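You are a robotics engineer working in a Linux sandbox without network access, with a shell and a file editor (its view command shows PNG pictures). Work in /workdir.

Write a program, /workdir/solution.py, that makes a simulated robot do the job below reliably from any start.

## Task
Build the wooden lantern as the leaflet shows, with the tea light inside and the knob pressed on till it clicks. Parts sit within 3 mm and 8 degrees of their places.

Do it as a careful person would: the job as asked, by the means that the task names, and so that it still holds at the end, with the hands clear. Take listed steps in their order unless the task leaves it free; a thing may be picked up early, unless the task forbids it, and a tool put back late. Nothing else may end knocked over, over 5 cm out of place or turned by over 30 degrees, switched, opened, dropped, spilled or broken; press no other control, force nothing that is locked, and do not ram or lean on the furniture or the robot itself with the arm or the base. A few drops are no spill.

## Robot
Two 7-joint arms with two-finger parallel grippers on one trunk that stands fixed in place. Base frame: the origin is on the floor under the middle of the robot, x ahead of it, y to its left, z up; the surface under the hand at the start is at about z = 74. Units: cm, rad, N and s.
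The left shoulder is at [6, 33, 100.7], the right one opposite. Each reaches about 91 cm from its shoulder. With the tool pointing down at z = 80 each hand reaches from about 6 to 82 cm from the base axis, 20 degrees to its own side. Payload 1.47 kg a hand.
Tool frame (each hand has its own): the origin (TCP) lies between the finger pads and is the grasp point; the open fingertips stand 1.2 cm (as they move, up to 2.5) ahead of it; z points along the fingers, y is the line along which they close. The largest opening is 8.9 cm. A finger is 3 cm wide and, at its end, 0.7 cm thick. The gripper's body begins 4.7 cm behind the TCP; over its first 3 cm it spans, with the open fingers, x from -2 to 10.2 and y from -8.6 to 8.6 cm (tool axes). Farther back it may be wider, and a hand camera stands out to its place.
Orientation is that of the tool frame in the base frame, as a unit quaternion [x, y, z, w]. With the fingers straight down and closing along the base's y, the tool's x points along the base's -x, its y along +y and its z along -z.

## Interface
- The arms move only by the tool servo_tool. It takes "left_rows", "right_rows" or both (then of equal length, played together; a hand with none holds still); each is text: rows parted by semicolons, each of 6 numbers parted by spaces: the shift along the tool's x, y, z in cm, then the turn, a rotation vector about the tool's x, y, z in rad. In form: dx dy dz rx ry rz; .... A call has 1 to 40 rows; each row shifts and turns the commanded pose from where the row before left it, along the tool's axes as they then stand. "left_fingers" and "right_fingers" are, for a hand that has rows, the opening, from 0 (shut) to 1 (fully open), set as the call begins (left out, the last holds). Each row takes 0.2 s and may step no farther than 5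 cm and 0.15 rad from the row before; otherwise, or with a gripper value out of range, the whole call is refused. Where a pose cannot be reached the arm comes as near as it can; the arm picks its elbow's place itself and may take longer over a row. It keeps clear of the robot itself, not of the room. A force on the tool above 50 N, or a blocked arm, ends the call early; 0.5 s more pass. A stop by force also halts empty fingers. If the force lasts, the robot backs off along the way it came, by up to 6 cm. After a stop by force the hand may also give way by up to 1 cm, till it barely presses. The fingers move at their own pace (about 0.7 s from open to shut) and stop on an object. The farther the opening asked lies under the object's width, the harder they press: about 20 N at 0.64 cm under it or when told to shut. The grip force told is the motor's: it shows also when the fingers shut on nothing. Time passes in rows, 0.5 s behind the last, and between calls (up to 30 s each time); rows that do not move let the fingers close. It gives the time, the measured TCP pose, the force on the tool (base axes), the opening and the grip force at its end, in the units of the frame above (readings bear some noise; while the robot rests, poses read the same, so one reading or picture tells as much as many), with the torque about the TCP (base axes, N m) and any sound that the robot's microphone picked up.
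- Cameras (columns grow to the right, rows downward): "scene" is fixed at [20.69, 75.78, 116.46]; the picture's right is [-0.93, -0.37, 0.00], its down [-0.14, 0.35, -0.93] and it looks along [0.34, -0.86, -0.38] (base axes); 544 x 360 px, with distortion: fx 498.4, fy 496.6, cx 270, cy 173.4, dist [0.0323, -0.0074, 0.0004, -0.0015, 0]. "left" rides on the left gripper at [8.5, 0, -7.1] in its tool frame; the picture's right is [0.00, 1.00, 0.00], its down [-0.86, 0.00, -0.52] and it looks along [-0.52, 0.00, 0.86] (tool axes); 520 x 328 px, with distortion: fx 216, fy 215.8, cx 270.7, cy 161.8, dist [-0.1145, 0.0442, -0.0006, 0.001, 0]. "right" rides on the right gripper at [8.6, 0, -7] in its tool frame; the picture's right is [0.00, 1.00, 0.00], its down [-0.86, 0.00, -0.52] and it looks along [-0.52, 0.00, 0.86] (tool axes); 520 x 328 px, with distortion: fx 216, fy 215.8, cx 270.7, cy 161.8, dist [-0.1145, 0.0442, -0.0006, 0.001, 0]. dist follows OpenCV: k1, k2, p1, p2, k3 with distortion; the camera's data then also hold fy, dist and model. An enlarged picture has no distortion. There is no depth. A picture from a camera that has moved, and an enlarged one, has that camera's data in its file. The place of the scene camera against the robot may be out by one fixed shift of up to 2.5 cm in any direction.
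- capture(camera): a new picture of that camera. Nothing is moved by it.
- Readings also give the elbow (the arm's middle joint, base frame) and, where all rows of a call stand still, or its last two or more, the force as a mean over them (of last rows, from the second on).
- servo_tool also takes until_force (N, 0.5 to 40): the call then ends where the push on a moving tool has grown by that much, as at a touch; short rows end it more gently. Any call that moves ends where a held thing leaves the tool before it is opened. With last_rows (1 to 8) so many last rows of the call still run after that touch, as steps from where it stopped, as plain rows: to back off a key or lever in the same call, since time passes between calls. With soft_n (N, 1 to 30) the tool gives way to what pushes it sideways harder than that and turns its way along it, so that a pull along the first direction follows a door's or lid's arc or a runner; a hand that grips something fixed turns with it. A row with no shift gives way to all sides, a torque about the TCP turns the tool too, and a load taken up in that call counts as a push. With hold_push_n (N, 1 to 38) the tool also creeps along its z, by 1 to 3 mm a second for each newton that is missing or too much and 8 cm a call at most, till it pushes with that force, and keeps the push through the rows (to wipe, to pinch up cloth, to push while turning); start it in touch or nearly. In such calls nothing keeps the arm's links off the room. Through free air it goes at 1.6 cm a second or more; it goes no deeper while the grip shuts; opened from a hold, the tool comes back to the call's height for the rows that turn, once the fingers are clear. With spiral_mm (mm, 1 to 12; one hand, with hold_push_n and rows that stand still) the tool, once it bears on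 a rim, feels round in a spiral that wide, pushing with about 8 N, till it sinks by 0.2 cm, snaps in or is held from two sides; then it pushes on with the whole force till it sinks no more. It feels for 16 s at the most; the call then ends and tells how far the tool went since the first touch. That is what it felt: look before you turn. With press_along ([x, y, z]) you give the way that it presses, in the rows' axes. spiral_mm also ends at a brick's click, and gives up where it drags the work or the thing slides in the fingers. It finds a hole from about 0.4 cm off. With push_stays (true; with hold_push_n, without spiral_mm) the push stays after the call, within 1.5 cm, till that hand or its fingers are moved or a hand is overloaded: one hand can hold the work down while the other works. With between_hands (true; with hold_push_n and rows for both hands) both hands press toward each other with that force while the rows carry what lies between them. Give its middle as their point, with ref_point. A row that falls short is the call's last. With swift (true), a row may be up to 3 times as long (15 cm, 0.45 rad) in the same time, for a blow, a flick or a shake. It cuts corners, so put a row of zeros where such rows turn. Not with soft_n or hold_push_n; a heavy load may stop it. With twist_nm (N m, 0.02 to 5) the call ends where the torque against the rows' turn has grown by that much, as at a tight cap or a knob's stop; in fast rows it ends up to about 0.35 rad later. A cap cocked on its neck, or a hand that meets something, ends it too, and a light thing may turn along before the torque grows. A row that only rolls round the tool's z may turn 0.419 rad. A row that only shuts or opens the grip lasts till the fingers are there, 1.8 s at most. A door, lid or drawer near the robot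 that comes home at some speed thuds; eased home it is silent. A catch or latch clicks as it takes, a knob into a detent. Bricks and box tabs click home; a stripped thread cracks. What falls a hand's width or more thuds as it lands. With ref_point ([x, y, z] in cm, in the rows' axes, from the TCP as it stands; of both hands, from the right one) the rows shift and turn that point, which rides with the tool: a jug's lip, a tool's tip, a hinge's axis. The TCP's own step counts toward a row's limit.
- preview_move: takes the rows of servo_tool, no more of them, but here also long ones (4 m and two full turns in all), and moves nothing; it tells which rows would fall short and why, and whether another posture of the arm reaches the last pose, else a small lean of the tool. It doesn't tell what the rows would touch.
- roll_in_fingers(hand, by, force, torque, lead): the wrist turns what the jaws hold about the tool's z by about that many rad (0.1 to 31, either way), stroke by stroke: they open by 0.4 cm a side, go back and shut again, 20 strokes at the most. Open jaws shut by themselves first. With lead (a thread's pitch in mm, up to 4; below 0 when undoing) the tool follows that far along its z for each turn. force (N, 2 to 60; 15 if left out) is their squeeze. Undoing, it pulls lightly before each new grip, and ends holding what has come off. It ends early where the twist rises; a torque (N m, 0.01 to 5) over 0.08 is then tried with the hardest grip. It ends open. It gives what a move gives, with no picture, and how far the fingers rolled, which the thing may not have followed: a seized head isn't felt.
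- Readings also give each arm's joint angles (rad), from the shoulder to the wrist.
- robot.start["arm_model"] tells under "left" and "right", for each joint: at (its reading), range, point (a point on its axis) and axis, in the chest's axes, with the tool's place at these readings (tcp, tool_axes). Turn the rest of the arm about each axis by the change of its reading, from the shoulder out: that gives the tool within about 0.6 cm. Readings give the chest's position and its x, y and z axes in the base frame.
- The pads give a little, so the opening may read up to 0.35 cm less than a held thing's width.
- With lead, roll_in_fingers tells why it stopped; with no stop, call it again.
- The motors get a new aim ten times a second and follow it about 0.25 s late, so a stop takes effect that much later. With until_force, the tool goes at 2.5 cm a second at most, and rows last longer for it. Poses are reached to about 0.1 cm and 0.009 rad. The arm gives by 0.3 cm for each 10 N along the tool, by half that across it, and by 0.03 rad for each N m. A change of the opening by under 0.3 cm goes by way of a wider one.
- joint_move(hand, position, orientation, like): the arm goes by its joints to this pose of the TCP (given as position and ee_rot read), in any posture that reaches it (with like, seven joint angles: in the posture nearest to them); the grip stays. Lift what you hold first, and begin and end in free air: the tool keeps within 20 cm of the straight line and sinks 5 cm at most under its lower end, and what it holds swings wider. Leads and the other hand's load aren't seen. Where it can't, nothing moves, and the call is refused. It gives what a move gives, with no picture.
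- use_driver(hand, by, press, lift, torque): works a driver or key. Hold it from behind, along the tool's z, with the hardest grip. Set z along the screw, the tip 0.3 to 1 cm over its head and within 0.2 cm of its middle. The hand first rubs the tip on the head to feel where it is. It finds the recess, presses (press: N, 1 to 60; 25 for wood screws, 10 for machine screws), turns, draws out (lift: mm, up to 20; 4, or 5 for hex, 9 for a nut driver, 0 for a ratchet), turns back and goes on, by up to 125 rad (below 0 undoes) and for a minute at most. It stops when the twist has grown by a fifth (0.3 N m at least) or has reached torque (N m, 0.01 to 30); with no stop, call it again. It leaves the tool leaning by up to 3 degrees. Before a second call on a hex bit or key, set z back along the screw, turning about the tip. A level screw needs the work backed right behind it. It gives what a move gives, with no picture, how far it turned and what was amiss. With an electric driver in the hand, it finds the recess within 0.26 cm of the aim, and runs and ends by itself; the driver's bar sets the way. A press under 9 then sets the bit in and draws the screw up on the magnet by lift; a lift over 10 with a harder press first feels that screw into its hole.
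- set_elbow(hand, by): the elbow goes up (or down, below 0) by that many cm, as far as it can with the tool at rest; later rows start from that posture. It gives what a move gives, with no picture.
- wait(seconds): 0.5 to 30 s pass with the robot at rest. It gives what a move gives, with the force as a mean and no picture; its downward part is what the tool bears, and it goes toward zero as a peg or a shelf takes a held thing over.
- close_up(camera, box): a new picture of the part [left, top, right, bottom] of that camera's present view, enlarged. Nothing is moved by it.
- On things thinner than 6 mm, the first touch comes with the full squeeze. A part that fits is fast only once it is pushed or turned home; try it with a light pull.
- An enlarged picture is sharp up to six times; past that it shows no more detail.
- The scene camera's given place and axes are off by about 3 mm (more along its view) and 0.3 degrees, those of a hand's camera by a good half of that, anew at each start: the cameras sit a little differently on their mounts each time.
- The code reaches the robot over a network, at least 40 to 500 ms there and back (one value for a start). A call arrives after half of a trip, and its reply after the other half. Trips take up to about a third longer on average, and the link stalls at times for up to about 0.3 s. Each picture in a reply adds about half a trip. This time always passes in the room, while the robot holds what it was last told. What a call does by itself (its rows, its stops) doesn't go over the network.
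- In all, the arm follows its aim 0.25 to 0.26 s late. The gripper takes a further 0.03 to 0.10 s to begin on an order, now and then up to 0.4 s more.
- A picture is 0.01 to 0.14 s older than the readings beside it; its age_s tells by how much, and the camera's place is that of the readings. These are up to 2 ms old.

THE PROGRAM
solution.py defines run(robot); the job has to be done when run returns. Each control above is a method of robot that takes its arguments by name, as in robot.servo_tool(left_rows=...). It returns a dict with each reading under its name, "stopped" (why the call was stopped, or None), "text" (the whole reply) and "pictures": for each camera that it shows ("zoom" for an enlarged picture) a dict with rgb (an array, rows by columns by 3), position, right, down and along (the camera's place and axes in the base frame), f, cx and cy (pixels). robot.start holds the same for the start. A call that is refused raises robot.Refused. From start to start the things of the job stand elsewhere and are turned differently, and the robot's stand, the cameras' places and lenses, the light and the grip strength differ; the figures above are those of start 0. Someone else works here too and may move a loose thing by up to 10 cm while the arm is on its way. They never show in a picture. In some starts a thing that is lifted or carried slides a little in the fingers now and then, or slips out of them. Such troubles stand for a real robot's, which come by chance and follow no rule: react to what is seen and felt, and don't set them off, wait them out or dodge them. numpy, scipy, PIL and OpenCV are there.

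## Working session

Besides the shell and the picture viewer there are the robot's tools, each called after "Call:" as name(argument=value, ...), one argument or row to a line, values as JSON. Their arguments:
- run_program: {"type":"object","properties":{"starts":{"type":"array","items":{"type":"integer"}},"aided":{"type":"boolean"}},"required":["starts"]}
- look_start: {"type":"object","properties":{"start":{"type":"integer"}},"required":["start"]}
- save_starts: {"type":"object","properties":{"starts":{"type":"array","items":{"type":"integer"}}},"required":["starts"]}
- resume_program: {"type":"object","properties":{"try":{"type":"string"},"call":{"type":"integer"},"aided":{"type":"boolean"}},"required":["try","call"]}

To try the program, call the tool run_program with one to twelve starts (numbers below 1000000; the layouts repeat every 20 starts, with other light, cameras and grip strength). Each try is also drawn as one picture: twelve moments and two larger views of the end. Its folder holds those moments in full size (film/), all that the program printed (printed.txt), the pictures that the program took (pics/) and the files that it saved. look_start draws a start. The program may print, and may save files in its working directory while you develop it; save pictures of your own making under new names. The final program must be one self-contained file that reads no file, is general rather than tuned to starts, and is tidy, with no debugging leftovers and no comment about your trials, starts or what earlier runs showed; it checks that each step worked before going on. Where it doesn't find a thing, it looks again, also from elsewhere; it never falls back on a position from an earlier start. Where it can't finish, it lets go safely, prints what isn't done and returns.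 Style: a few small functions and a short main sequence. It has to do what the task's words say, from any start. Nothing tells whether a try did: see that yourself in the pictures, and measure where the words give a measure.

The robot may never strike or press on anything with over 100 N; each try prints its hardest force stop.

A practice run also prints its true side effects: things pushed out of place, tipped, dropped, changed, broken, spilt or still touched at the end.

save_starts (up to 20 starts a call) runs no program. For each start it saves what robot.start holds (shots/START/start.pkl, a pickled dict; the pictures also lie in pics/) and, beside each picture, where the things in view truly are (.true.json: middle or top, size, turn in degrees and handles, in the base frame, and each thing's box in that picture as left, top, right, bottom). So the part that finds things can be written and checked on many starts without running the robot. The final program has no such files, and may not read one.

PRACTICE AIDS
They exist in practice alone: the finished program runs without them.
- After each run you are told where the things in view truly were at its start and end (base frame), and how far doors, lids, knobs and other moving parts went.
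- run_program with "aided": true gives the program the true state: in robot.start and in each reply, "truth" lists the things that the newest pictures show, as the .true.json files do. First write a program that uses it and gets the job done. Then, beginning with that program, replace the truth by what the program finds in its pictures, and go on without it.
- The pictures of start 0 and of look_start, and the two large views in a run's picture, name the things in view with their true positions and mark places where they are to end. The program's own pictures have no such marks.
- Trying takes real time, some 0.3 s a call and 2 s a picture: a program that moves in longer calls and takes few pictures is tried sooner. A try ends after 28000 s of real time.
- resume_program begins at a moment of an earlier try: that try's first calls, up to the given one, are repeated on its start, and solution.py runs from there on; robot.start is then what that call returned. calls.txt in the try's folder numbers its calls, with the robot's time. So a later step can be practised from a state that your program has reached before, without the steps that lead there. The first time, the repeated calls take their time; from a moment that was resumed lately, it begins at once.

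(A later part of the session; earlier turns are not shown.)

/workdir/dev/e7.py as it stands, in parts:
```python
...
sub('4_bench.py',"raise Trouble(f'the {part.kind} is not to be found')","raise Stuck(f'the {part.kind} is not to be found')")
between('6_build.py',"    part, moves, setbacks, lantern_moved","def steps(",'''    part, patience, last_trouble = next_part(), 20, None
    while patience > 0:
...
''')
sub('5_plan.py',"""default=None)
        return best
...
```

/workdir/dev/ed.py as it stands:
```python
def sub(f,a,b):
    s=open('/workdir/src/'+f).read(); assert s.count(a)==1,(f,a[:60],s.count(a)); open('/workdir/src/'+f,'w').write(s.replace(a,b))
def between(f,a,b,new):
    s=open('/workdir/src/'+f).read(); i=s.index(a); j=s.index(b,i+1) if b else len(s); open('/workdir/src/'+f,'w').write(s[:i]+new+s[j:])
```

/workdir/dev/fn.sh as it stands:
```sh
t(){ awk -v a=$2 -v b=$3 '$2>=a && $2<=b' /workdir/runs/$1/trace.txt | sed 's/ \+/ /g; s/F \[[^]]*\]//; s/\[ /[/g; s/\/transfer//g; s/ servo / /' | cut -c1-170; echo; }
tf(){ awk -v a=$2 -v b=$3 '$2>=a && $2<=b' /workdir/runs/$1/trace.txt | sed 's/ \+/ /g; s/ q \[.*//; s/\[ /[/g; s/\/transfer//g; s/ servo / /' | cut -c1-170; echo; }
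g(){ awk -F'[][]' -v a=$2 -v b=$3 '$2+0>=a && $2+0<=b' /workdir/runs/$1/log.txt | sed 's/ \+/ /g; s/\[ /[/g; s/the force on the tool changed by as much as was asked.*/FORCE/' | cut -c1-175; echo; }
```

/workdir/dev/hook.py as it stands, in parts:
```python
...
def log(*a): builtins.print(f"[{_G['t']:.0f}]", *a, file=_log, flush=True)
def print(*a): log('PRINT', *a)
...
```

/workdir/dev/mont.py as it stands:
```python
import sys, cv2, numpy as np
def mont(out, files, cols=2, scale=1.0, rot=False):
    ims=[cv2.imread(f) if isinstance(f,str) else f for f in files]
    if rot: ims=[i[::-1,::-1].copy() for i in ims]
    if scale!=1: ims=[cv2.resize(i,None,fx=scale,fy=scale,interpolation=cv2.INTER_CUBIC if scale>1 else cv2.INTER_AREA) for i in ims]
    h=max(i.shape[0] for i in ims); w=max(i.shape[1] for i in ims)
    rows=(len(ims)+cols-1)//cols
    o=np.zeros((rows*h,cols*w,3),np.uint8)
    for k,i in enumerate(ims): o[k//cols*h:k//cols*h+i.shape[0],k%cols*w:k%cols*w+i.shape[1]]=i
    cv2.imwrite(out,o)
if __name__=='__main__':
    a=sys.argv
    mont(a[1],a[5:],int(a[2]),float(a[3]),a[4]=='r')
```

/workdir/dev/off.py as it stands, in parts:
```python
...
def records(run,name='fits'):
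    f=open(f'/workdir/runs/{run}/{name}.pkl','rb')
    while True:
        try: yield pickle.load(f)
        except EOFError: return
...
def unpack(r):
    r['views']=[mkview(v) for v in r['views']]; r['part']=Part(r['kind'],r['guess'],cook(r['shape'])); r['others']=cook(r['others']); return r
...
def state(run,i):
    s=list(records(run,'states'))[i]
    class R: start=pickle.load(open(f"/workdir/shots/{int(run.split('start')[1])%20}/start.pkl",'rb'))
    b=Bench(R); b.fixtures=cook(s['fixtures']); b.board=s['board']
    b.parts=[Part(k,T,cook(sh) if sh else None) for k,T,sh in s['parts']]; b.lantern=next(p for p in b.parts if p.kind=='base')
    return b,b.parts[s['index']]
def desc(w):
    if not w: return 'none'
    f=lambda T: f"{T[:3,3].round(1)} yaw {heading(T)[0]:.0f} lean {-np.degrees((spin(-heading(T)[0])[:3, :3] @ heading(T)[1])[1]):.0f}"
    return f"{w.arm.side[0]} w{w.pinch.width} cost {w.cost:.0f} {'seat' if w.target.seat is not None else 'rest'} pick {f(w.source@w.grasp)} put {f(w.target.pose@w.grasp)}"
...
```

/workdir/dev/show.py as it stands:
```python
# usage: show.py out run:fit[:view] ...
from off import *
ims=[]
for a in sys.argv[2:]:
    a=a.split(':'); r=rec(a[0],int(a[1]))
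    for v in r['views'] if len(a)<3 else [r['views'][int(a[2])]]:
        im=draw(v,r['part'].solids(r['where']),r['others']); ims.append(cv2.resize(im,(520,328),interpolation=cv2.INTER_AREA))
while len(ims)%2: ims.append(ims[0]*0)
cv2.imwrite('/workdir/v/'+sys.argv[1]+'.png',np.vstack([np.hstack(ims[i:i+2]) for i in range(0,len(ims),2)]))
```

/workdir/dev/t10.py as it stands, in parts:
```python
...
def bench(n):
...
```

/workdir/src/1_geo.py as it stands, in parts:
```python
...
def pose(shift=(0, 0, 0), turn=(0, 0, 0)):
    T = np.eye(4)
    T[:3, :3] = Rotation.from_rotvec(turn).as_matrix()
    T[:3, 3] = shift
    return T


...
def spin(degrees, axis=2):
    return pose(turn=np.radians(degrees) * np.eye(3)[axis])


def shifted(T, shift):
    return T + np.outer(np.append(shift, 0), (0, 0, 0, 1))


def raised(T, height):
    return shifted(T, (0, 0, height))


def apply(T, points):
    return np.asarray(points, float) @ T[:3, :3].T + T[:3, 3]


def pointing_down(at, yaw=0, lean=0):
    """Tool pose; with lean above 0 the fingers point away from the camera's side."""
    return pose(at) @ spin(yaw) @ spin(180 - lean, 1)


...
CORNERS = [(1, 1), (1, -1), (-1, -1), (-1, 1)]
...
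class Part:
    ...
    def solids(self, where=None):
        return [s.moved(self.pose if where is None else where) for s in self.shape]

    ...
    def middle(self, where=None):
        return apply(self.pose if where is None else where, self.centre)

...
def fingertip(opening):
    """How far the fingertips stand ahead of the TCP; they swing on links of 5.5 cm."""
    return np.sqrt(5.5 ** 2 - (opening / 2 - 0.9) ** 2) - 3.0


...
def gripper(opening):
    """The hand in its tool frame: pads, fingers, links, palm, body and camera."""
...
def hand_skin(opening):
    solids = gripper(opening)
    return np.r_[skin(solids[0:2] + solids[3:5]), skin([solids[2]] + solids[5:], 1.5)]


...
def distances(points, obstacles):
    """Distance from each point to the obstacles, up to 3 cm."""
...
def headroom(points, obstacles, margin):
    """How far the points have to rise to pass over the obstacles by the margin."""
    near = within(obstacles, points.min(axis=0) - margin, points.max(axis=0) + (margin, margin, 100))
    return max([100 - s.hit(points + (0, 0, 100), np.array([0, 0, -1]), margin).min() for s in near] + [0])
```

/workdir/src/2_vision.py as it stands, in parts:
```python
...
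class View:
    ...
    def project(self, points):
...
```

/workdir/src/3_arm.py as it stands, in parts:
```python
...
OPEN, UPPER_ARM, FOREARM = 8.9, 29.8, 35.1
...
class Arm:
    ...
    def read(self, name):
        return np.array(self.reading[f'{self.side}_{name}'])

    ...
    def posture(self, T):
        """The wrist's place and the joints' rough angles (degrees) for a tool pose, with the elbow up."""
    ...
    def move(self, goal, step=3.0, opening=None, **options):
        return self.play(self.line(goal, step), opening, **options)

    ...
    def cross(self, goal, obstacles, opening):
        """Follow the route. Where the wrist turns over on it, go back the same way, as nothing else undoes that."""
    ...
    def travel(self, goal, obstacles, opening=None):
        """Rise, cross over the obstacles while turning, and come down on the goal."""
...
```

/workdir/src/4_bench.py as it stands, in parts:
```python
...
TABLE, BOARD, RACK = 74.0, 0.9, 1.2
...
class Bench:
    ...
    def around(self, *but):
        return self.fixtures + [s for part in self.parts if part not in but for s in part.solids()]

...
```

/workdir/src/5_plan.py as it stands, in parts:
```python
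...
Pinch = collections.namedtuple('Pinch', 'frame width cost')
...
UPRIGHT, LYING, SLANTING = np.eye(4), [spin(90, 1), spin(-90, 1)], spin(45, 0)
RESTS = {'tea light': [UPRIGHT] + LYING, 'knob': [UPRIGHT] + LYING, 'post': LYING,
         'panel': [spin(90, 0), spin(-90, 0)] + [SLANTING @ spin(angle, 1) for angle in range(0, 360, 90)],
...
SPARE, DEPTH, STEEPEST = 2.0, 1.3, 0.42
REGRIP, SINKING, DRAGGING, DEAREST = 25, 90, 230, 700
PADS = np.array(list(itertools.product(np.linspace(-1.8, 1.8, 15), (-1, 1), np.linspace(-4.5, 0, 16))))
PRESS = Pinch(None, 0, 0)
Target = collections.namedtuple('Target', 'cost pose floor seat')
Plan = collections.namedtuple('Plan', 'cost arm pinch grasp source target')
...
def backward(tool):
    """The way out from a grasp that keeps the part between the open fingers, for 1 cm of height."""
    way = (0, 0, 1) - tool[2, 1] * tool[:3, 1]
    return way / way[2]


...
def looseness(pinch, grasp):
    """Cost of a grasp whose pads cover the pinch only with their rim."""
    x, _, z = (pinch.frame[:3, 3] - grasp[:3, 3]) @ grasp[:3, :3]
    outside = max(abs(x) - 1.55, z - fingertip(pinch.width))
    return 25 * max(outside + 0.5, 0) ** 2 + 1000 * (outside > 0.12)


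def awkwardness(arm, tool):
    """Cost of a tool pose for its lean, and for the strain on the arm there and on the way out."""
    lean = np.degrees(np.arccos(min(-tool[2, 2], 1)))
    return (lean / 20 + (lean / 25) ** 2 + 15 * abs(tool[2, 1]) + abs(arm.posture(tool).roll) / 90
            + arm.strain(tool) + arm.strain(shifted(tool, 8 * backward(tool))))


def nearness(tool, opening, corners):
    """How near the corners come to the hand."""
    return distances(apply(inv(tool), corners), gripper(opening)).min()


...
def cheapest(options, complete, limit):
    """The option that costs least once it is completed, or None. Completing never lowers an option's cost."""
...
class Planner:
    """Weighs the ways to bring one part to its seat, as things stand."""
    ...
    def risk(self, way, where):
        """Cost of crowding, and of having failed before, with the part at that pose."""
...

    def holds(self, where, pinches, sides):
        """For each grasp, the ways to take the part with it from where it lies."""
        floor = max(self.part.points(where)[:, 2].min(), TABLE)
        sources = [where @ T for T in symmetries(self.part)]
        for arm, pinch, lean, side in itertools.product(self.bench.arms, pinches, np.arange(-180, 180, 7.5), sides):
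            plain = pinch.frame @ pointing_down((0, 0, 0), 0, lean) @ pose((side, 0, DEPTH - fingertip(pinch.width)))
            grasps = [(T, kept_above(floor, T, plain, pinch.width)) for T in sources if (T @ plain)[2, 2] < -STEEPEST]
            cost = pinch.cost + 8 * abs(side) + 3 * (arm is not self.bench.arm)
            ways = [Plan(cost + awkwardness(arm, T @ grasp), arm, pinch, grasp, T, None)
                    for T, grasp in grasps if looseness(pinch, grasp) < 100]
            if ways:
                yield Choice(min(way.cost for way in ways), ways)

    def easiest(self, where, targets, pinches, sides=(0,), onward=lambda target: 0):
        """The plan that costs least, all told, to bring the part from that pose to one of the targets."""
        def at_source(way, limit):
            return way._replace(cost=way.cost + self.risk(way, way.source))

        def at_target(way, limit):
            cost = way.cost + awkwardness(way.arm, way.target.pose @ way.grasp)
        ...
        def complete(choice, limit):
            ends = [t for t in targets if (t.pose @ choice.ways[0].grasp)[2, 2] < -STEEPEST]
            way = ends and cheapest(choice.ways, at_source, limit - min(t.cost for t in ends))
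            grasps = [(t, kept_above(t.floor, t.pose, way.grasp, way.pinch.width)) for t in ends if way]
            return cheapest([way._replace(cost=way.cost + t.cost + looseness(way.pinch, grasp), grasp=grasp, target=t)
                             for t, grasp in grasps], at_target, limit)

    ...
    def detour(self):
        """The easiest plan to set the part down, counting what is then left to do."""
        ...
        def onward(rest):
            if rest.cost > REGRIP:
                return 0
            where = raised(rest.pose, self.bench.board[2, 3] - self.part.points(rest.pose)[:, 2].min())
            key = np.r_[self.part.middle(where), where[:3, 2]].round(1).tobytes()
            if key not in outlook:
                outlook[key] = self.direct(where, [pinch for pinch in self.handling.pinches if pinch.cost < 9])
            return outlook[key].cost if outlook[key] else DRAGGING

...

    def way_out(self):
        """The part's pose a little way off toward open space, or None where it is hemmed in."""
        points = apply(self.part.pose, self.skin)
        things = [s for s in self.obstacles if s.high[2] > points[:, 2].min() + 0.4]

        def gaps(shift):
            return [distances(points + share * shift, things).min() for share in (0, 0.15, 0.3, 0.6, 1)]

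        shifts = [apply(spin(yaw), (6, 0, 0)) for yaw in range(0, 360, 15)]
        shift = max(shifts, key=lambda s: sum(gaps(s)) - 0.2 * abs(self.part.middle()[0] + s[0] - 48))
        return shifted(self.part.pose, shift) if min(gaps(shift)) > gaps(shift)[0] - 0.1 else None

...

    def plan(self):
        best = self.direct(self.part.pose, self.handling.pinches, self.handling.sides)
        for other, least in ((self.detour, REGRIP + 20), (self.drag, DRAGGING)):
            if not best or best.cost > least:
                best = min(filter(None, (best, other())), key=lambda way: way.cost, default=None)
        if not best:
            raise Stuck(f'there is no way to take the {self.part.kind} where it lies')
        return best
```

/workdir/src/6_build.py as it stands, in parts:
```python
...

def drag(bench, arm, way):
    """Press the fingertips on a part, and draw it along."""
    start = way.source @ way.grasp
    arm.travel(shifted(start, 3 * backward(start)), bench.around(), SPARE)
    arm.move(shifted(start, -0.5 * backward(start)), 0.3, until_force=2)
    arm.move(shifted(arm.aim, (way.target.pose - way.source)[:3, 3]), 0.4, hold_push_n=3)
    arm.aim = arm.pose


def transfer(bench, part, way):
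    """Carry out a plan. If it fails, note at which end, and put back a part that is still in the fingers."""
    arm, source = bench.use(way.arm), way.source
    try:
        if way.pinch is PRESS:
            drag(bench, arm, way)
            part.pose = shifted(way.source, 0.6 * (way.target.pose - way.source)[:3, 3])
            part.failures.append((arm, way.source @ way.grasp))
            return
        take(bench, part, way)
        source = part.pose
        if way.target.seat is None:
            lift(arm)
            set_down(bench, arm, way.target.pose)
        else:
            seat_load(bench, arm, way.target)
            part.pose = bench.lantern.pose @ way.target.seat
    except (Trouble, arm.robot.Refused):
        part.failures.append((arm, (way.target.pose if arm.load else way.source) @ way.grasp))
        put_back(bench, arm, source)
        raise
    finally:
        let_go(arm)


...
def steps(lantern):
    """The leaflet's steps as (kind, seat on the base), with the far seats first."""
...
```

```bash
cd /workdir/dev && cat > t19.py <<'E'
# cost breakdown of the knob's first move in a run
from off import *
import re
def knobstate(run):
    L=open(f'/workdir/runs/{run}/log.txt').read()
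    S=list(records(run,'states')); i=[k for k,s in enumerate(S) if s['parts'][s['index']][0]=='knob'][0]
    return state(run,i)
def gapsof(arm,tool,width,obstacles,own):
    opening = min(width + SPARE, OPEN)
    points, way = arm.body(tool, opening), backward(tool)
    ahead = (points - tool[:3, 3]) @ tool[:3, 2]
    shut = apply(tool, [(1.55 * x, y * width / 2, fingertip(width)) for x, y in CORNERS])
    tips, corners = np.r_[points[ahead > -1], shut], np.concatenate([s.points for s in obstacles])
    body = distances(points[ahead <= -1], obstacles).min()
    return np.array([distances(tips, obstacles).min(), distances(tips + way, obstacles).min(), body, distances(points + 5 * way, obstacles).min(), nearness(tool, opening, np.r_[corners, corners - 2 * way]),distances(apply(inv(tool), np.r_[own, own - 4 * way]), gripper(opening)[6:]).min()])
if __name__=='__main__':
  for run in sys.argv[1:]:
    b,p=knobstate(run); seat=steps(b.lantern)[-1][1]; P=Planner(b,p,seat)
    print(run,p.middle(),p.pose[:3,2],[ (s.colour,s.low,s.high) for s in b.fixtures if s.colour=='white'])
    w=P.detour(); print(desc(w))
    if w:
        for T in (w.source,w.target.pose):
            t=T@w.grasp; print('  awk',round(awkwardness(w.arm,t)),'risk',round(P.risk(w,T)),gapsof(w.arm,t,w.pinch.width,P.obstacles,apply(T,P.skin)),'loose',round(looseness(w.pinch,w.grasp)),np.round(w.arm.posture(t)[1:]))
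E
python3 t19.py 020_start14 020_start34 020_start54 020_start15
```

```text
020_start14 [ 66.05 -37.68  75.34] [-0. -0. -1.] [('white', array([ 66.9, -43.1,  74. ]), array([ 87.4,   1.9, 101. ]))]
l w2.48 cost 669 rest pick [ 64.4 -37.5  76.6] yaw 175 lean -60 put [36.   8.3 77.9] yaw 90 lean 30
  awk 492 risk 7 [0.04 1.04 1.06 2.97 2.35 3.  ] loose 0 [ 73. -58.  51.  48.  86.]
  awk 3 risk 0 [0.1  1.1  1.9  3.   2.45 3.  ] loose 0 [ 41. -49.  16.  61. -26.]
020_start34 [ 66.11 -37.66  75.3 ] [ 0. -0. -1.] [('white', array([ 67.1, -44.1,  74. ]), array([ 87.6,   0.9, 101. ]))]
l w2.48 cost 573 rest pick [ 64.5 -37.4  76.6] yaw 170 lean -60 put [36.   8.3 77.9] yaw 90 lean 30
  awk 397 risk 7 [0.   1.   1.03 2.89 2.98 3.  ] loose 0 [ 72. -57.  50.  43.  81.]
  awk 3 risk 0 [0.1  1.1  1.91 3.   2.74 3.  ] loose 0 [ 41. -49.  16.  61. -26.]
020_start54 [ 66.19 -37.59  75.3 ] [-0. -0. -1.] [('white', array([ 66.7, -36.1,  74. ]), array([ 87.2,   8.9, 101. ]))]
r w2.48 cost 155 rest pick [ 65.2 -38.4  76.9] yaw 37 lean 30 put [ 55.9 -44.   77.6] yaw 270 lean -60
  awk 4 risk 9 [0.   1.   0.92 2.56 1.5  3.  ] loose 1 [  45.  -10.   38.   23. -100.]
  awk 12 risk 0 [0.1  1.1  2.   3.   2.32 3.  ] loose 1 [ 54. -33.  37.  86. 146.]
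020_start15 [ 73.79 -41.41  75.3 ] [ 0. -0. -1.] [('white', array([ 78.14, -25.35,  74.  ]), array([102.49,  21.27, 101.  ]))]
r w2.48 cost 146 rest pick [ 73.3 -42.6  76.9] yaw 66 lean 30 put [ 61.  -33.9  77.6] yaw 270 lean -60
  awk 4 risk 0 [0.   1.   1.8  3.   2.61 3.  ] loose 1 [ 58. -16.  28.  54. -77.]
  awk 11 risk 0 [0.1 1.1 2.  3.  3.  3. ] loose 1 [ 54. -21.  43.  80. 141.]
```

View /workdir/runs/020_start14/film.png

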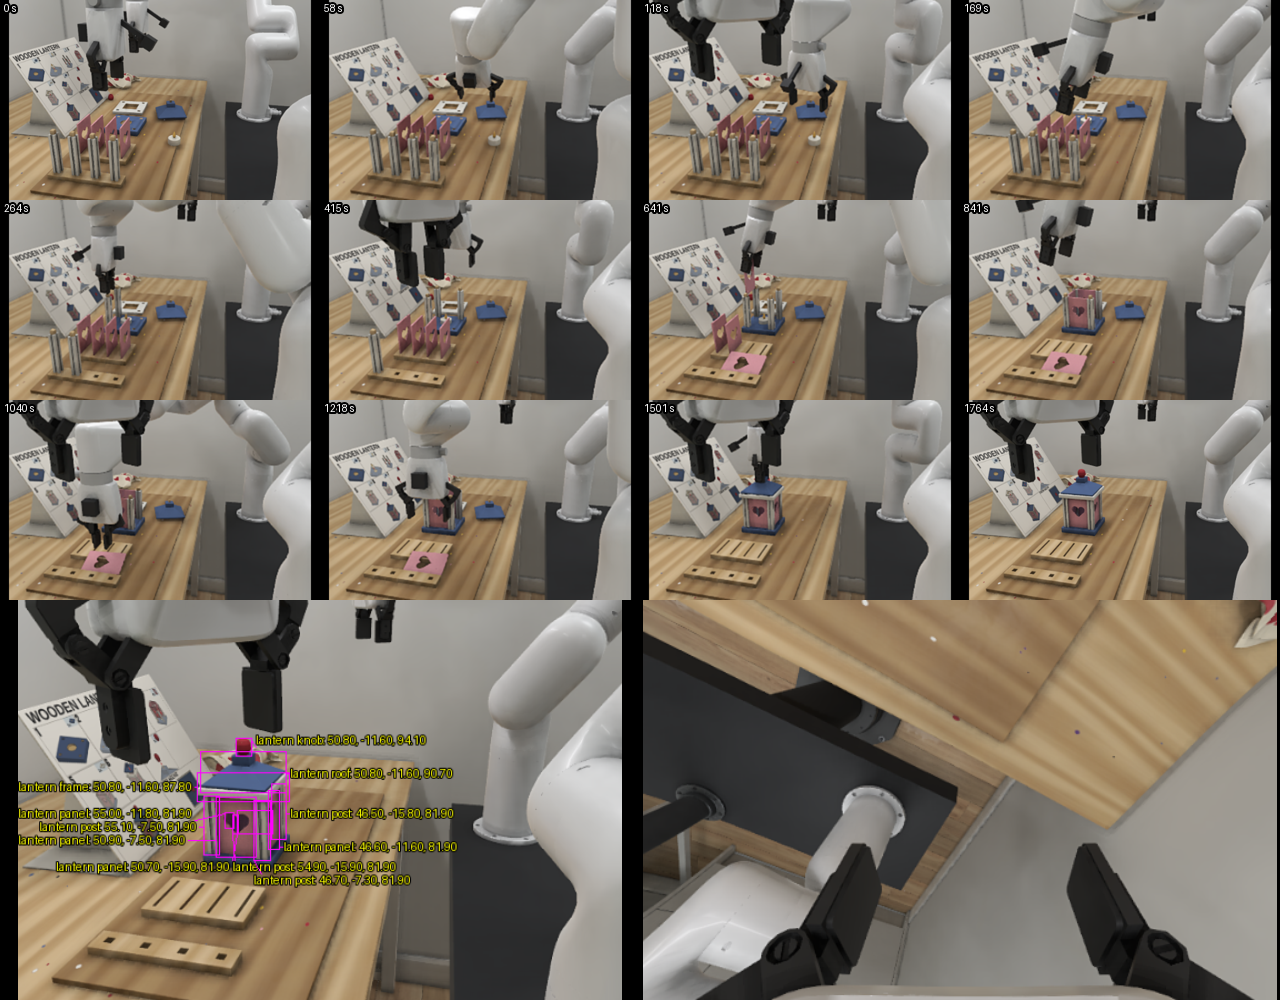

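```bash
cd /workdir && . dev/fn.sh; g 020_start54 1200 1400 | cut -c1-200; cd dev; python3 show.py a 020_start54:96 020_start54:98 020_start54:100
```

```text
[1210] fit#94 call 600 examine knob r s=1.00 d=[0.28 -0.06 -0.15] [0.9 -2.8 -1.7] at [56.08 -42.45 76.09] tilt 89 err [0.08 0.05 -0.01] tyaw 179.0 ttilt 90 of 20 first 1.00
[1210] plan knob r w2.48 cost 42 rest pick [56 -41 78] yaw 268 lean 30 [44 1 31 47 57] put [56 -44 78] yaw 270 lean -60 [54 -33 37 87 145] call 600
[1233] fit#95 call 603 take knob r s=1.00 d=[-0.01 0.03 -0.01] [0. 0. 0.4] at [56.07 -42.42 76.11] tilt 90 err [0.07 0.08 0.01] tyaw 179.0 ttilt 90
[1262] fit#96 call 618 examine knob r s=1.00 d=[0.08 -0.12 -0.19] [0.3 -0.4 0.9] at [56. -42.44 76.14] tilt 0 err [0.1 0.06 -0.06] tyaw 122.0 ttilt 0 of 20 first 1.00
[1262] plan knob r w2.48 cost 0 seat pick [56 -42 78] yaw 178 lean -0 [43 -11 0 36 8] put [50 -12 96] yaw 202 lean 0 [46 26 0 62 -3] call 618
[1269] fit#97 call 621 take knob r s=0.94 d=[0.01 -0.04 0. ] [0. 0. -0.9] at [56.01 -42.48 76.18] tilt 0 err [0.11 0.02 -0.02] tyaw 122.0 ttilt 0
[1283] fit#98 call 628 take_aim knob r s=0.85 d=[0.22 0.06 -0.83] [4. -9.8 0. ] at [50.14 -11.59 96.17] tilt 10 err [0.14 0.01 -0.03] tyaw 115.0 ttilt 85 of 7 first 0.16
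[1283] fit#99 call 628 take_aim base r s=0.98 d=[0.03 0.03 0.01] [-0. -0.1 -0.1] at [49.91 -11.62 75.85] tilt 0 err [0.11 0.08 0.05] tyaw -88.0 ttilt 0
[1291] stop 633 enter/seat_load/transfer [50.18, -11.54, 97.32] [0.1, 0.4, 1.7] stopped in row 8 (right hand): FORCE
[1293] fit#100 call 635 take_aim knob r s=0.61 d=[-0.04 -0.01 -0. ] [-3.5 8.5 -0. ] at [49.94 -11.69 96.92] tilt 9 err [0.14 0.01 -0.08] tyaw 121.0 ttilt 74 of 15 first 0.52
[1293] fit#101 call 635 take_aim base r s=0.96 d=[-0.01 -0.01 0. ] [-0.1 -0.1 0. ] at [49.9 -11.63 75.85] tilt 0 err [0.1 0.07 0.05] tyaw -88.0 ttilt 0
[1303] stop 642 enter/seat_load/transfer [49.82, -11.61, 97.32] [0.1, -0.7, 0.8] stopped in row 10 (right hand): FORCE
[1305] fit#102 call 644 take_aim knob r s=0.77 d=[0.08 0.03 0.08] [0.3 -0.8 -0. ] at [49.9 -11.56 96.96] tilt 1 err [0.2 0.14 0.06] tyaw 116.0 ttilt 83 of 15 first 0.77
[1305] fit#103 call 644 take_aim base r s=0.95 d=[0.02 -0.05 -0.01] [-0.1 -0. -0. ] at [49.92 -11.67 75.85] tilt 0 err [0.12 0.03 0.05] tyaw -88.0 ttilt 0
[1313] stop 649 enter/seat_load/transfer [49.8, -11.81, 97.32] [-0.2, 1.0, 1.0] stopped in row 8 (right hand): FORCE
[1315] fit#104 call 651 take_aim knob r s=0.77 d=[0.06 0.02 0.04] [0.2 -0.5 -0. ] at [49.99 -11.77 96.99] tilt 0 err [0.29 0.13 0.09] tyaw 116.0 ttilt 82
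[1315] fit#105 call 651 take_aim base r s=0.96 d=[0. 0.01 -0.01] [-0. -0. 0.] at [49.92 -11.66 75.84] tilt 0 err [0.12 0.04 0.04] tyaw -88.0 ttilt 0
[1322] stop 656 enter/seat_load/transfer [49.76, -11.66, 97.3] [0.5, 0.9, 1.9] stopped in row 8 (right hand): FORCE
[1324] fit#106 call 658 take_aim knob r s=0.77 d=[0.05 0.04 0.05] [0.2 -0.6 0. ] at [49.95 -11.57 97. ] tilt 1 err [0.35 0.13 0.2 ] tyaw 116.0 ttilt 82
[1324] fit#107 call 658 take_aim base r s=0.95 d=[0.01 0.03 -0.01] [-0. -0. -0.] at [49.94 -11.63 75.83] tilt 0 err [0.14 0.07 0.03] tyaw -88.0 ttilt 0
[1329] stop 661 enter/seat_load/transfer [49.6, -11.71, 97.33] [-0.4, 0.2, 1.2] stopped in row 7 (right hand): FORCE
[1330] fit#108 call 663 take_aim knob r s=0.78 d=[0.03 -0.06 0.03] [0. -0.1 -0. ] at [49.82 -11.64 97.01] tilt 0 err [0.32 0.06 0.21] tyaw 117.0 ttilt 81
[1330] fit#109 call 663 take_aim base r s=0.96 d=[0. -0.05 0. ] [-0. 0. 0.] at [49.94 -11.68 75.83] tilt 0 err [0.14 0.02 0.03] tyaw -88.0 ttilt 0
[1335] stop 666 enter/seat_load/transfer [49.75, -11.57, 97.32] [0.4, -0.1, 1.2] stopped in row 6 (right hand): FORCE
[1337] fit#110 call 668 take_aim knob r s=0.77 d=[-0.02 0.04 0.05] [0.1 -0.1 0. ] at [49.95 -11.55 96.89] tilt 0 err [0.35 0.15 0.19] tyaw 117.0 ttilt 81 of 15 first 0.77
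[1337] fit#111 call 668 take_aim base r s=0.97 d=[-0.02 0.01 0.01] [-0. 0. 0.] at [49.91 -11.67 75.84] tilt 0 err [0.11 0.03 0.04] tyaw -88.0 ttilt 0
[1344] stop 673 enter/seat_load/transfer [49.75, -11.79, 97.37] [-0.1, 0.2, 1.7] stopped in row 6 (right hand): FORCE
[1346] fit#112 call 675 take_aim knob r s=0.84 d=[-0. 0.03 -0.04] [-0. 0. 0.] at [49.94 -11.79 96.87] tilt 0 err [0.34 0.11 0.17] tyaw 117.0 ttilt 81
[1346] fit#113 call 675 take_aim base r s=0.98 d=[0.01 -0.01 -0. ] [0. 0. 0.] at [49.92 -11.68 75.83] tilt 0 err [0.12 0.02 0.03] tyaw -88.0 ttilt 0
[1352] stop 679 enter/seat_load/transfer [49.65, -11.53, 97.32] [-0.8, -0.4, 1.2] stopped in row 6 (right hand): FORCE
[1353] fit#114 call 681 take_aim knob r s=0.83 d=[0.01 -0. 0.01] [0. -0.1 0. ] at [49.88 -11.6 96.86] tilt 0 err [0.38 0.1 0.16] tyaw 117.0 ttilt 81
[1353] fit#115 call 681 take_aim base r s=0.97 d=[0.01 0.01 -0.01] [-0. 0. -0.] at [49.93 -11.67 75.83] tilt 0 err [0.13 0.03 0.03] tyaw -88.0 ttilt 0
[1361] stop 687 enter/seat_load/transfer [49.44, -11.71, 97.36] [0.2, 0.3, 1.0] stopped in row 6 (right hand): FORCE
[1363] fit#116 call 689 take_aim knob r s=0.80 d=[-0.01 -0.02 -0.01] [-0. 0. -0.] at [49.67 -11.69 96.95] tilt 0 err [0.37 0.11 0.15] tyaw 117.0 ttilt 81
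[1363] fit#117 call 689 take_aim base r s=0.97 d=[0. -0.01 -0. ] [-0. -0. -0.] at [49.93 -11.68 75.83] tilt 0 err [0.13 0.02 0.03] tyaw -88.0 ttilt 0
[1369] stop 693 enter/seat_load/transfer [49.9, -11.52, 97.3] [0.3, 0.0, 1.3] stopped in row 7 (right hand): FORCE
[1380] stop 697 set_down/put_back/transfer [55.79, -42.38, 78.5] [0.6, 0.6, 0.8] stopped in row 11 (right hand): FORCE
[1383] PRINT Trying again: the knob does not go into its seat
[1391] fit#118 call 703 examine knob r s=1.00 d=[-0.48 0.08 -0.31] [0.2 -90.8 -5.6] at [55.56 -42.34 76.09] tilt 90 err [0.06 0.06 -0.01] tyaw 86.0 ttilt 90 of 20 first 0.60
[1391] plan knob r w2.48 cost 130 rest pick [55 -42 77] yaw 177 lean -0 [43 -11 0 36 7] put [56 -32 78] yaw 135 lean 0 [42 1 0 35 -46] call 703
```

View /workdir/v/a.png

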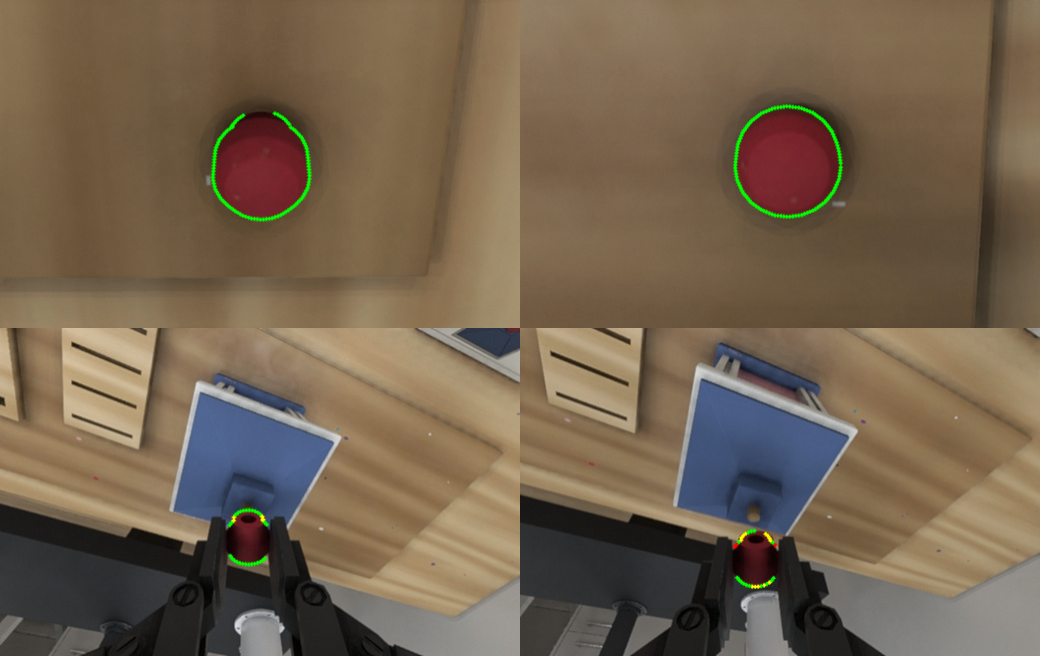

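```bash
cd /workdir && cp -r src src_v3 && python3 - <<'E'
import sys; sys.path.insert(0,'dev')
from ed import *
sub('5_plan.py', '''RESTS = {'tea light': [UPRIGHT] + LYING, 'knob': [UPRIGHT] + LYING, 'post': LYING,''',
'''RESTS = {'tea light': [UPRIGHT, spin(180, 1)] + LYING, 'knob': [UPRIGHT, spin(180, 1)] + LYING, 'post': LYING,''')
sub('5_plan.py', 'REGRIP, SINKING, DRAGGING, DEAREST = 25, 90, 230, 700', 'REGRIP, SINKING, SHOVING, DEAREST = 25, 90, 230, 700')
sub('5_plan.py', 'PRESS = Pinch(None, 0, 0)', 'SHOVE = Pinch(None, 0, 0)')
sub('5_plan.py', 'else DRAGGING', 'else SHOVING - 50')
sub('5_plan.py', '''        def at_source(way, limit):
            return way._replace(cost=way.cost + self.risk(way, way.source))

''', '')
sub('5_plan.py', 'cheapest(choice.ways, at_source,', 'cheapest(choice.ways, self.at_source,')
sub('5_plan.py', '''    def holds(self, where''', '''    def at_source(self, way, limit):
        return way._replace(cost=way.cost + self.risk(way, way.source))

    def holds(self, where''')
between('5_plan.py', '    def way_out(self):', '    def plan(self):', '''    def ways_out(self):
        """Shifts along the bench that take the part into nothing, the most promising first."""
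        points, ends = apply(self.part.pose, self.skin), []
        things = [s for s in self.obstacles if s.high[2] > points[:, 2].min() + 0.4]
        for yaw, length in itertools.product(range(0, 360, 15), (5, 10)):
            shift = (self.bench.board @ spin(yaw))[:3, 0] * length
            gaps = [distances(points + share * shift, things).min() for share in np.linspace(0, 1, 7)]
            beyond = np.maximum(abs(apply(inv(self.bench.board), self.part.middle() + shift)[:2]) - (11, 32), 0).sum()
            if min(gaps) > min(gaps[0], 0) - 0.3:
                ends.append(Target(length + 2 * beyond - 3 * gaps[-1], shifted(self.part.pose, shift), 0, None))
        return sorted(ends, key=lambda end: end.cost)[:10]

    def pushers(self, end):
        """Ways to set the fingers down behind the part so that they take it along to that end."""
        where, shift = self.part.pose, (end.pose - self.part.pose)[:3, 3]
        points, ahead = apply(where, self.skin) - self.part.middle(), shift / norm(shift)
        for aside, yaw, lean in itertools.product((0, -1.5, 1.5), range(0, 360, 90), (0, 20, -20)):
            spot = self.part.middle() + ahead * ((points @ ahead).min() - 2.6) + aside * np.cross(ahead, (0, 0, 1))
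            tool = pointing_down((*spot[:2], TABLE), np.degrees(np.arctan2(ahead[1], ahead[0])) + yaw, lean)
            tool = shifted(tool, -fingertip(SPARE) * tool[:3, 2])
            sweep = np.array([apply(tool, hand_skin(SPARE)) + share * shift for share in np.linspace(0, 1, 6)])
            height = headroom(sweep.reshape(-1, 3), self.obstacles, 0.05)
            if distances(sweep[0] + (0, 0, height + 0.1) + 2 * ahead, self.part.solids()).min() < 0:
                tool = raised(tool, height)
                for arm in self.bench.arms:
                    cost = SHOVING + end.cost + 4 * abs(aside) + awkwardness(arm, tool) + awkwardness(arm, shifted(tool, shift))
                    yield Plan(cost, arm, SHOVE, inv(where) @ tool, where, end)

    def shove(self):
        """The easiest plan to push the part to where it can be gripped."""
        def at_both_ends(way, limit):
            return way._replace(cost=way.cost + self.risk(way, way.source) + self.risk(way, way.target.pose))

        def gripped(way, limit):
            ways = [w for choice in self.holds(way.target.pose, self.handling.pinches, (0,)) for w in choice.ways]
            grip = cheapest(ways, self.at_source, SHOVING)
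            return way._replace(cost=way.cost + (grip.cost if grip else SHOVING) / 2)

        pushes = [cheapest(self.pushers(end), at_both_ends, DEAREST) for end in self.ways_out()]
        return cheapest(filter(None, pushes), gripped, DEAREST)

''')
sub('5_plan.py', '(self.drag, DRAGGING)', '(self.shove, SHOVING)')
between('6_build.py', 'def drag(', 'def transfer(', '''def shove(bench, arm, way):
    """Set the fingertips down behind a part, and push it along."""
    start, shift = way.source @ way.grasp, (way.target.pose - way.source)[:3, 3]
    arm.travel(shifted(start, 4 * backward(start)), bench.around(), SPARE)
    arm.move(raised(start, -0.1), 0.3, until_force=2)
    arm.move(shifted(arm.aim, shift * (1 + 0.8 / norm(shift))), 0.4, until_force=6)
    arm.move(shifted(arm.aim, -0.5 * shift / norm(shift)), 0.3)


''')
sub('6_build.py', '''        if way.pinch is PRESS:
            drag(bench, arm, way)
            part.pose = shifted(way.source, 0.6 * (way.target.pose - way.source)[:3, 3])
''', '''        if way.pinch is SHOVE:
            shove(bench, arm, way)
            part.pose = way.target.pose
''')
E
cd dev; cat > t20.py <<'E'
from off import *
run=sys.argv[1]; S=list(records(run,'states'))
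for i,s in enumerate(S):
    if s['n'] not in map(int,sys.argv[2:]): continue
    b,p=state(run,i); st=steps(b.lantern); seat=([T for k,T in st[13-len(b.parts):] if k==p.kind] or [st[-1][1]])[0]
    t=time.process_time(); P=Planner(b,p,seat); w=P.plan(); print(s['n'],p.kind,p.middle(),desc(w),p.middle(w.target.pose),round(time.process_time()-t))
E
python3 t20.py 020_start14 310 452 467 501 588 766; python3 t20.py 020_start34 421 445; python3 t20.py 020_start54 373 388 398; python3 t20.py 020_start15 429
```

```text
310 panel [46.72 13.05 76.48] l w0 cost 299 rest pick [54.5 14.1 77.8] yaw -89 lean 20 put [49.5 14.  77.8] yaw -89 lean 20 [41.72 12.94 76.48] 4
452 panel [47.78 12.76 75.91] l w0 cost 252 rest pick [39.8 16.2 78.5] yaw 61 lean 20 put [44.2 13.8 78.5] yaw 61 lean 20 [52.16 10.35 75.91] 8
467 panel [50.52 11.84 76.07] l w0 cost 250 rest pick [42.5 13.8 78.6] yaw 166 lean 0 put [47.4 12.6 78.6] yaw 166 lean 0 [55.38 10.65 76.07] 5
501 panel [48.08 12.27 75.99] l w0 cost 252 rest pick [40.1 15.7 78.5] yaw 61 lean 20 put [44.4 13.3 78.5] yaw 61 lean 20 [52.46  9.86 75.99] 8
588 panel [47.64 12.11 76.02] l w0 cost 253 rest pick [55.8 14.5 78.6] yaw 106 lean 0 put [46.2 11.7 78.6] yaw 106 lean 0 [38.04  9.31 76.02] 7
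766 knob [ 66.05 -37.68  75.34] l w2.48 cost 669 rest pick [ 64.4 -37.5  76.6] yaw 175 lean -60 put [36.   8.3 77.9] yaw 90 lean 30 [36.01  9.56 76.27] 10
421 knob [ 66.11 -37.66  75.3 ] l w2.48 cost 573 rest pick [ 64.5 -37.4  76.6] yaw 170 lean -60 put [36.   8.3 77.9] yaw 90 lean 30 [35.97  9.58 76.28] 10
445 knob [ 63.59 -46.67  75.24] r w2.48 cost 153 rest pick [ 63.3 -47.3  76.9] yaw 247 lean -45 put [ 55.7 -41.8  77.9] yaw 90 lean -45 [ 55.7  -42.53  76.25] 14
373 panel [50.25 -2.72 76.82] r w7.3 cost 211 rest pick [52.5  0.9 78.6] yaw 237 lean -20 put [ 55.9 -38.2  77.8] yaw 270 lean -22 [ 55.88 -42.33  75.78] 6
388 panel [50.81 -2.97 76.71] r w7.3 cost 286 rest pick [53.   0.  78.4] yaw 234 lean 9 put [ 55.9 -38.6  77.5] yaw 270 lean 8 [ 55.88 -42.33  75.78] 20
398 panel [48.89  0.32 76.7 ] l w7.3 cost 226 rest pick [51.4  3.7 78.7] yaw 234 lean -29 put [36.2 23.9 77.9] yaw 270 lean -30 [36.16 19.76 75.79] 6
429 knob [ 73.79 -41.41  75.3 ] r w2.48 cost 146 rest pick [ 73.3 -42.6  76.9] yaw 66 lean 30 put [ 61.  -33.9  77.6] yaw 270 lean -60 [ 61.03 -32.26  76.3 ] 12
```

```bash
cd /workdir/dev; grep -n "examine knob" ../runs/020_start14/log.txt | cut -c1-90; python3 - <<'E'
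from off import *
import json
for s in range(20):
    for f in glob.glob(f'/workdir/shots/{s}/pics/*scene.true.json'):
        d=json.load(open(f)); T=d if isinstance(d,list) else d.get('things',d)
        for t in T:
            if 'leaflet' in t['name']: print(s,{k:v for k,v in t.items() if k in('centre','size','yaw','tilt')})
R=[r for r in records('020_start14') if r['kind']=='knob' and r['name']=='examine']
r=unpack(R[1]); ims=[]
b,p=state('020_start14',0)
for v in r['views']:
    im=np.ascontiguousarray(v.picture['rgb'][:,:,::-1]); ims.append(im)
R=[unpack(r) for r in records('020_start14') if r['kind']=='knob' and r['name']=='identify']
L=[s for s in b.fixtures if s.colour=='white'][0]
for v in R[0]['views']:
    im=np.ascontiguousarray(v.picture['rgb'][:,:,::-1])
    for a,c in itertools.combinations(L.points,2):
        if abs(a[0]-c[0])<17 and (a[2]==c[2] and abs(a[0]-c[0])<3 or abs(a[1]-c[1])<3):
            px=v.project(np.linspace(a,c,60)); 
            for q in px: cv2.circle(im,tuple(np.int32(q)),1,(0,0,255),-1)
    ims.append(im)
ims=[cv2.resize(i,(520,328)) for i in ims]
cv2.imwrite('/workdir/v/a.png',np.vstack([np.hstack(ims[i:i+2]) for i in range(0,len(ims),2)]))
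E
```

```text
5:[111]  fit#2 call 55 examine knob r s=1.00 d=[ 0.27 -0.3  -0.83] [ 14.4 176.3  -3.3] at 
172:[1528]  fit#114 call 766 examine knob r s=0.96 d=[-0.02  0.02  0.02] [-0.2  0.1  0.2] 
175:[1566]  fit#115 call 777 examine knob r s=0.13 d=[-0.64  1.21 -1.16] [-134.6   38.5  -
178:[1624]  fit#117 call 794 examine knob r s=1.00 d=[0.   0.   0.19] [-107.6  110.1    5.
182:[1673]  fit#119 call 819 examine knob r s=1.00 d=[-0.15 -0.1  -0.15] [0.9 0.  1.3] at 
185:[1718]  fit#121 call 838 examine knob r s=1.00 d=[-0.02 -0.03 -0.07] [-0.2 -0.   0.2] 
191:[1758]  fit#125 call 862 examine knob r s=1.00 d=[ 0.03  0.06 -0.06] [ 0.3 -0.   0.4] 
0 {'centre': [79.7, 4.5, 87.3], 'size': [42.0, 19.3, 26.5], 'yaw': -89.0, 'tilt': 0}
2 {'centre': [68.7, -3.9, 87.3], 'size': [42.0, 19.3, 26.5], 'yaw': -88.0, 'tilt': 0}
4 {'centre': [72.7, -2.6, 87.3], 'size': [42.0, 19.3, 26.5], 'yaw': -89.0, 'tilt': 0}
9 {'centre': [71.6, -28.2, 87.3], 'size': [42.0, 19.3, 26.5], 'yaw': -80.0, 'tilt': 0}
11 {'centre': [89.5, -21.6, 87.3], 'size': [42.0, 19.3, 26.5], 'yaw': -107.0, 'tilt': 0}
13 {'centre': [77.0, 0.5, 87.3], 'size': [42.0, 19.3, 26.5], 'yaw': -85.0, 'tilt': 0}
14 {'centre': [77.2, -21.6, 87.3], 'size': [42.0, 19.3, 26.5], 'yaw': -88.0, 'tilt': 0}
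16 {'centre': [77.1, -3.1, 87.3], 'size': [42.0, 19.3, 26.5], 'yaw': -92.0, 'tilt': 0}
18 {'centre': [83.2, -13.1, 87.3], 'size': [42.0, 19.3, 26.5], 'yaw': -89.0, 'tilt': 0}
```

View /workdir/v/a.png

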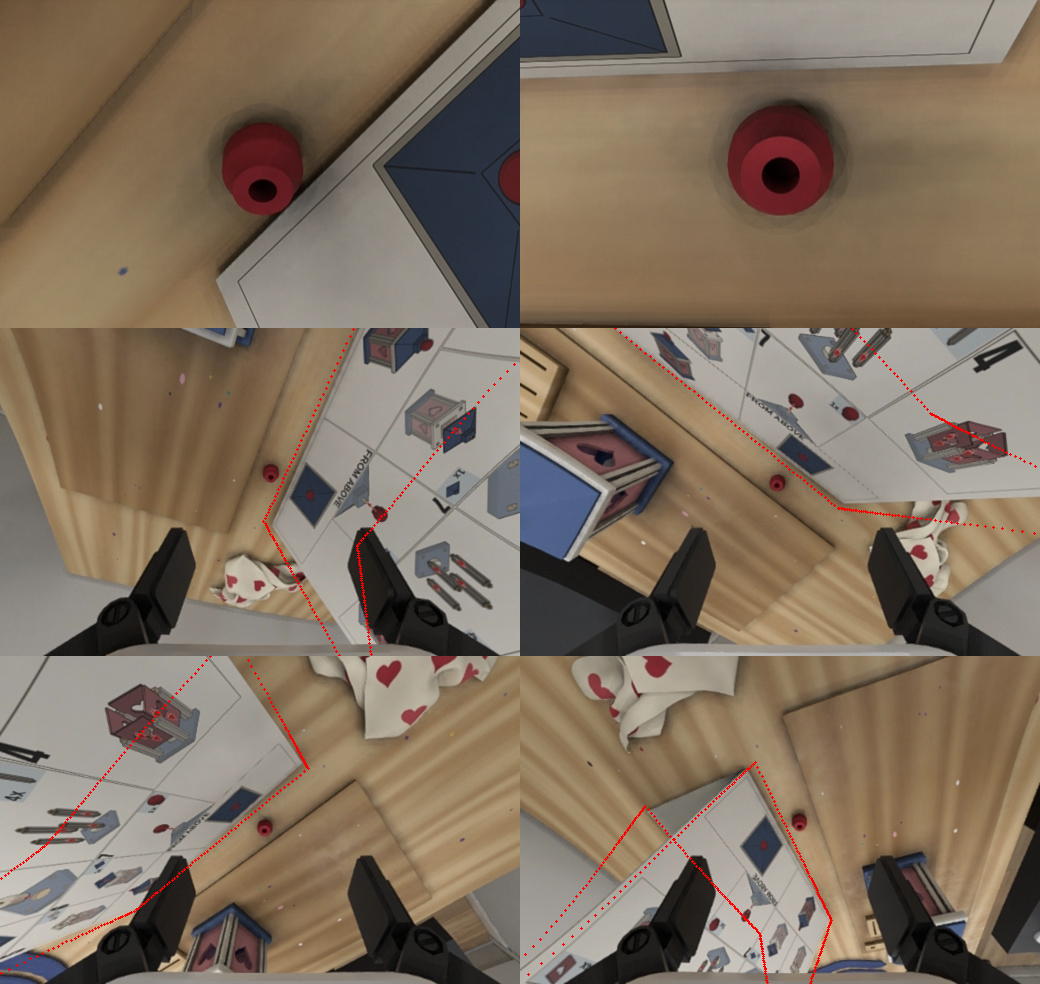

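```bash
cd /workdir/dev; ls -d ../runs/*/ | sed 's/.*runs.//' | tr '\n' ' ' | fold -w 200; echo; cat > t21.py <<'E'
from off import *
import json,os
truth={}
for s in range(40):
    for f in glob.glob(f'/workdir/shots/{s}/pics/*.true.json'):
        d=json.load(open(f)); T=d if isinstance(d,list) else d.get('things',d)
        for t in T:
            if 'leaflet' in t['name']: truth[s%20]=t
def survey(run):
    for r in records(run):
        if r['name']=='find_rack': return unpack(r)['views']
if __name__=='__main__':
    ims=[]
    for run in sys.argv[1:]:
        V=survey(run); t=truth[int(run.split('start')[1])%20]; T=pose((*t['centre'][:2],TABLE))@spin(t['yaw']+90)
        for v in V[:3:2]:
            im=np.ascontiguousarray(v.picture['rgb'][:,:,::-1])
            for apex,col in ((0,(0,0,255)),(2,(0,255,0))):
              for y in (-21,21):
                for a,c in (((-9.65,y,0),(apex,y,26.5)),((9.65,y,0),(apex,y,26.5)),((-9.65,-21,0),(-9.65,21,0)),((apex,-21,26.5),(apex,21,26.5))):
                    for q in v.project(apply(T,np.linspace(a,c,40))): cv2.circle(im,tuple(np.int32(q+.5)),1,col,-1)
            ims.append(im)
    cv2.imwrite('/workdir/v/a.png',np.vstack([np.hstack(ims[i:i+2]) for i in range(0,len(ims),2)]))
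E
python3 t21.py 020_start14 018_start29 018_start31
```

```text
002_start0/ 003_start0/ 004_start0/ 005_start0/ 007_start14/ 008_start1/ 008_start10/ 008_start16/ 008_start8/ 009_start0/ 009_start11/ 009_start12/ 009_start8/ 010_start8/ 011_start0/ 011_start1/ 011
_start11/ 011_start2/ 011_start3/ 011_start5/ 011_start6/ 011_start8/ 012_start12/ 013_start14/ 014_start14/ 015_start14/ 015_start16/ 015_start17/ 015_start2/ 016_start0/ 016_start10/ 016_start13/ 01
6_start15/ 016_start18/ 016_start19/ 016_start4/ 016_start7/ 016_start8/ 016_start9/ 017_start20/ 017_start21/ 017_start22/ 017_start23/ 017_start24/ 017_start26/ 017_start27/ 017_start35/ 018_start25
/ 018_start28/ 018_start29/ 018_start30/ 018_start31/ 018_start34/ 019_start20/ 019_start27/ 020_start14/ 020_start15/ 020_start34/ 020_start35/ 020_start54/ 020_start55/ 
```

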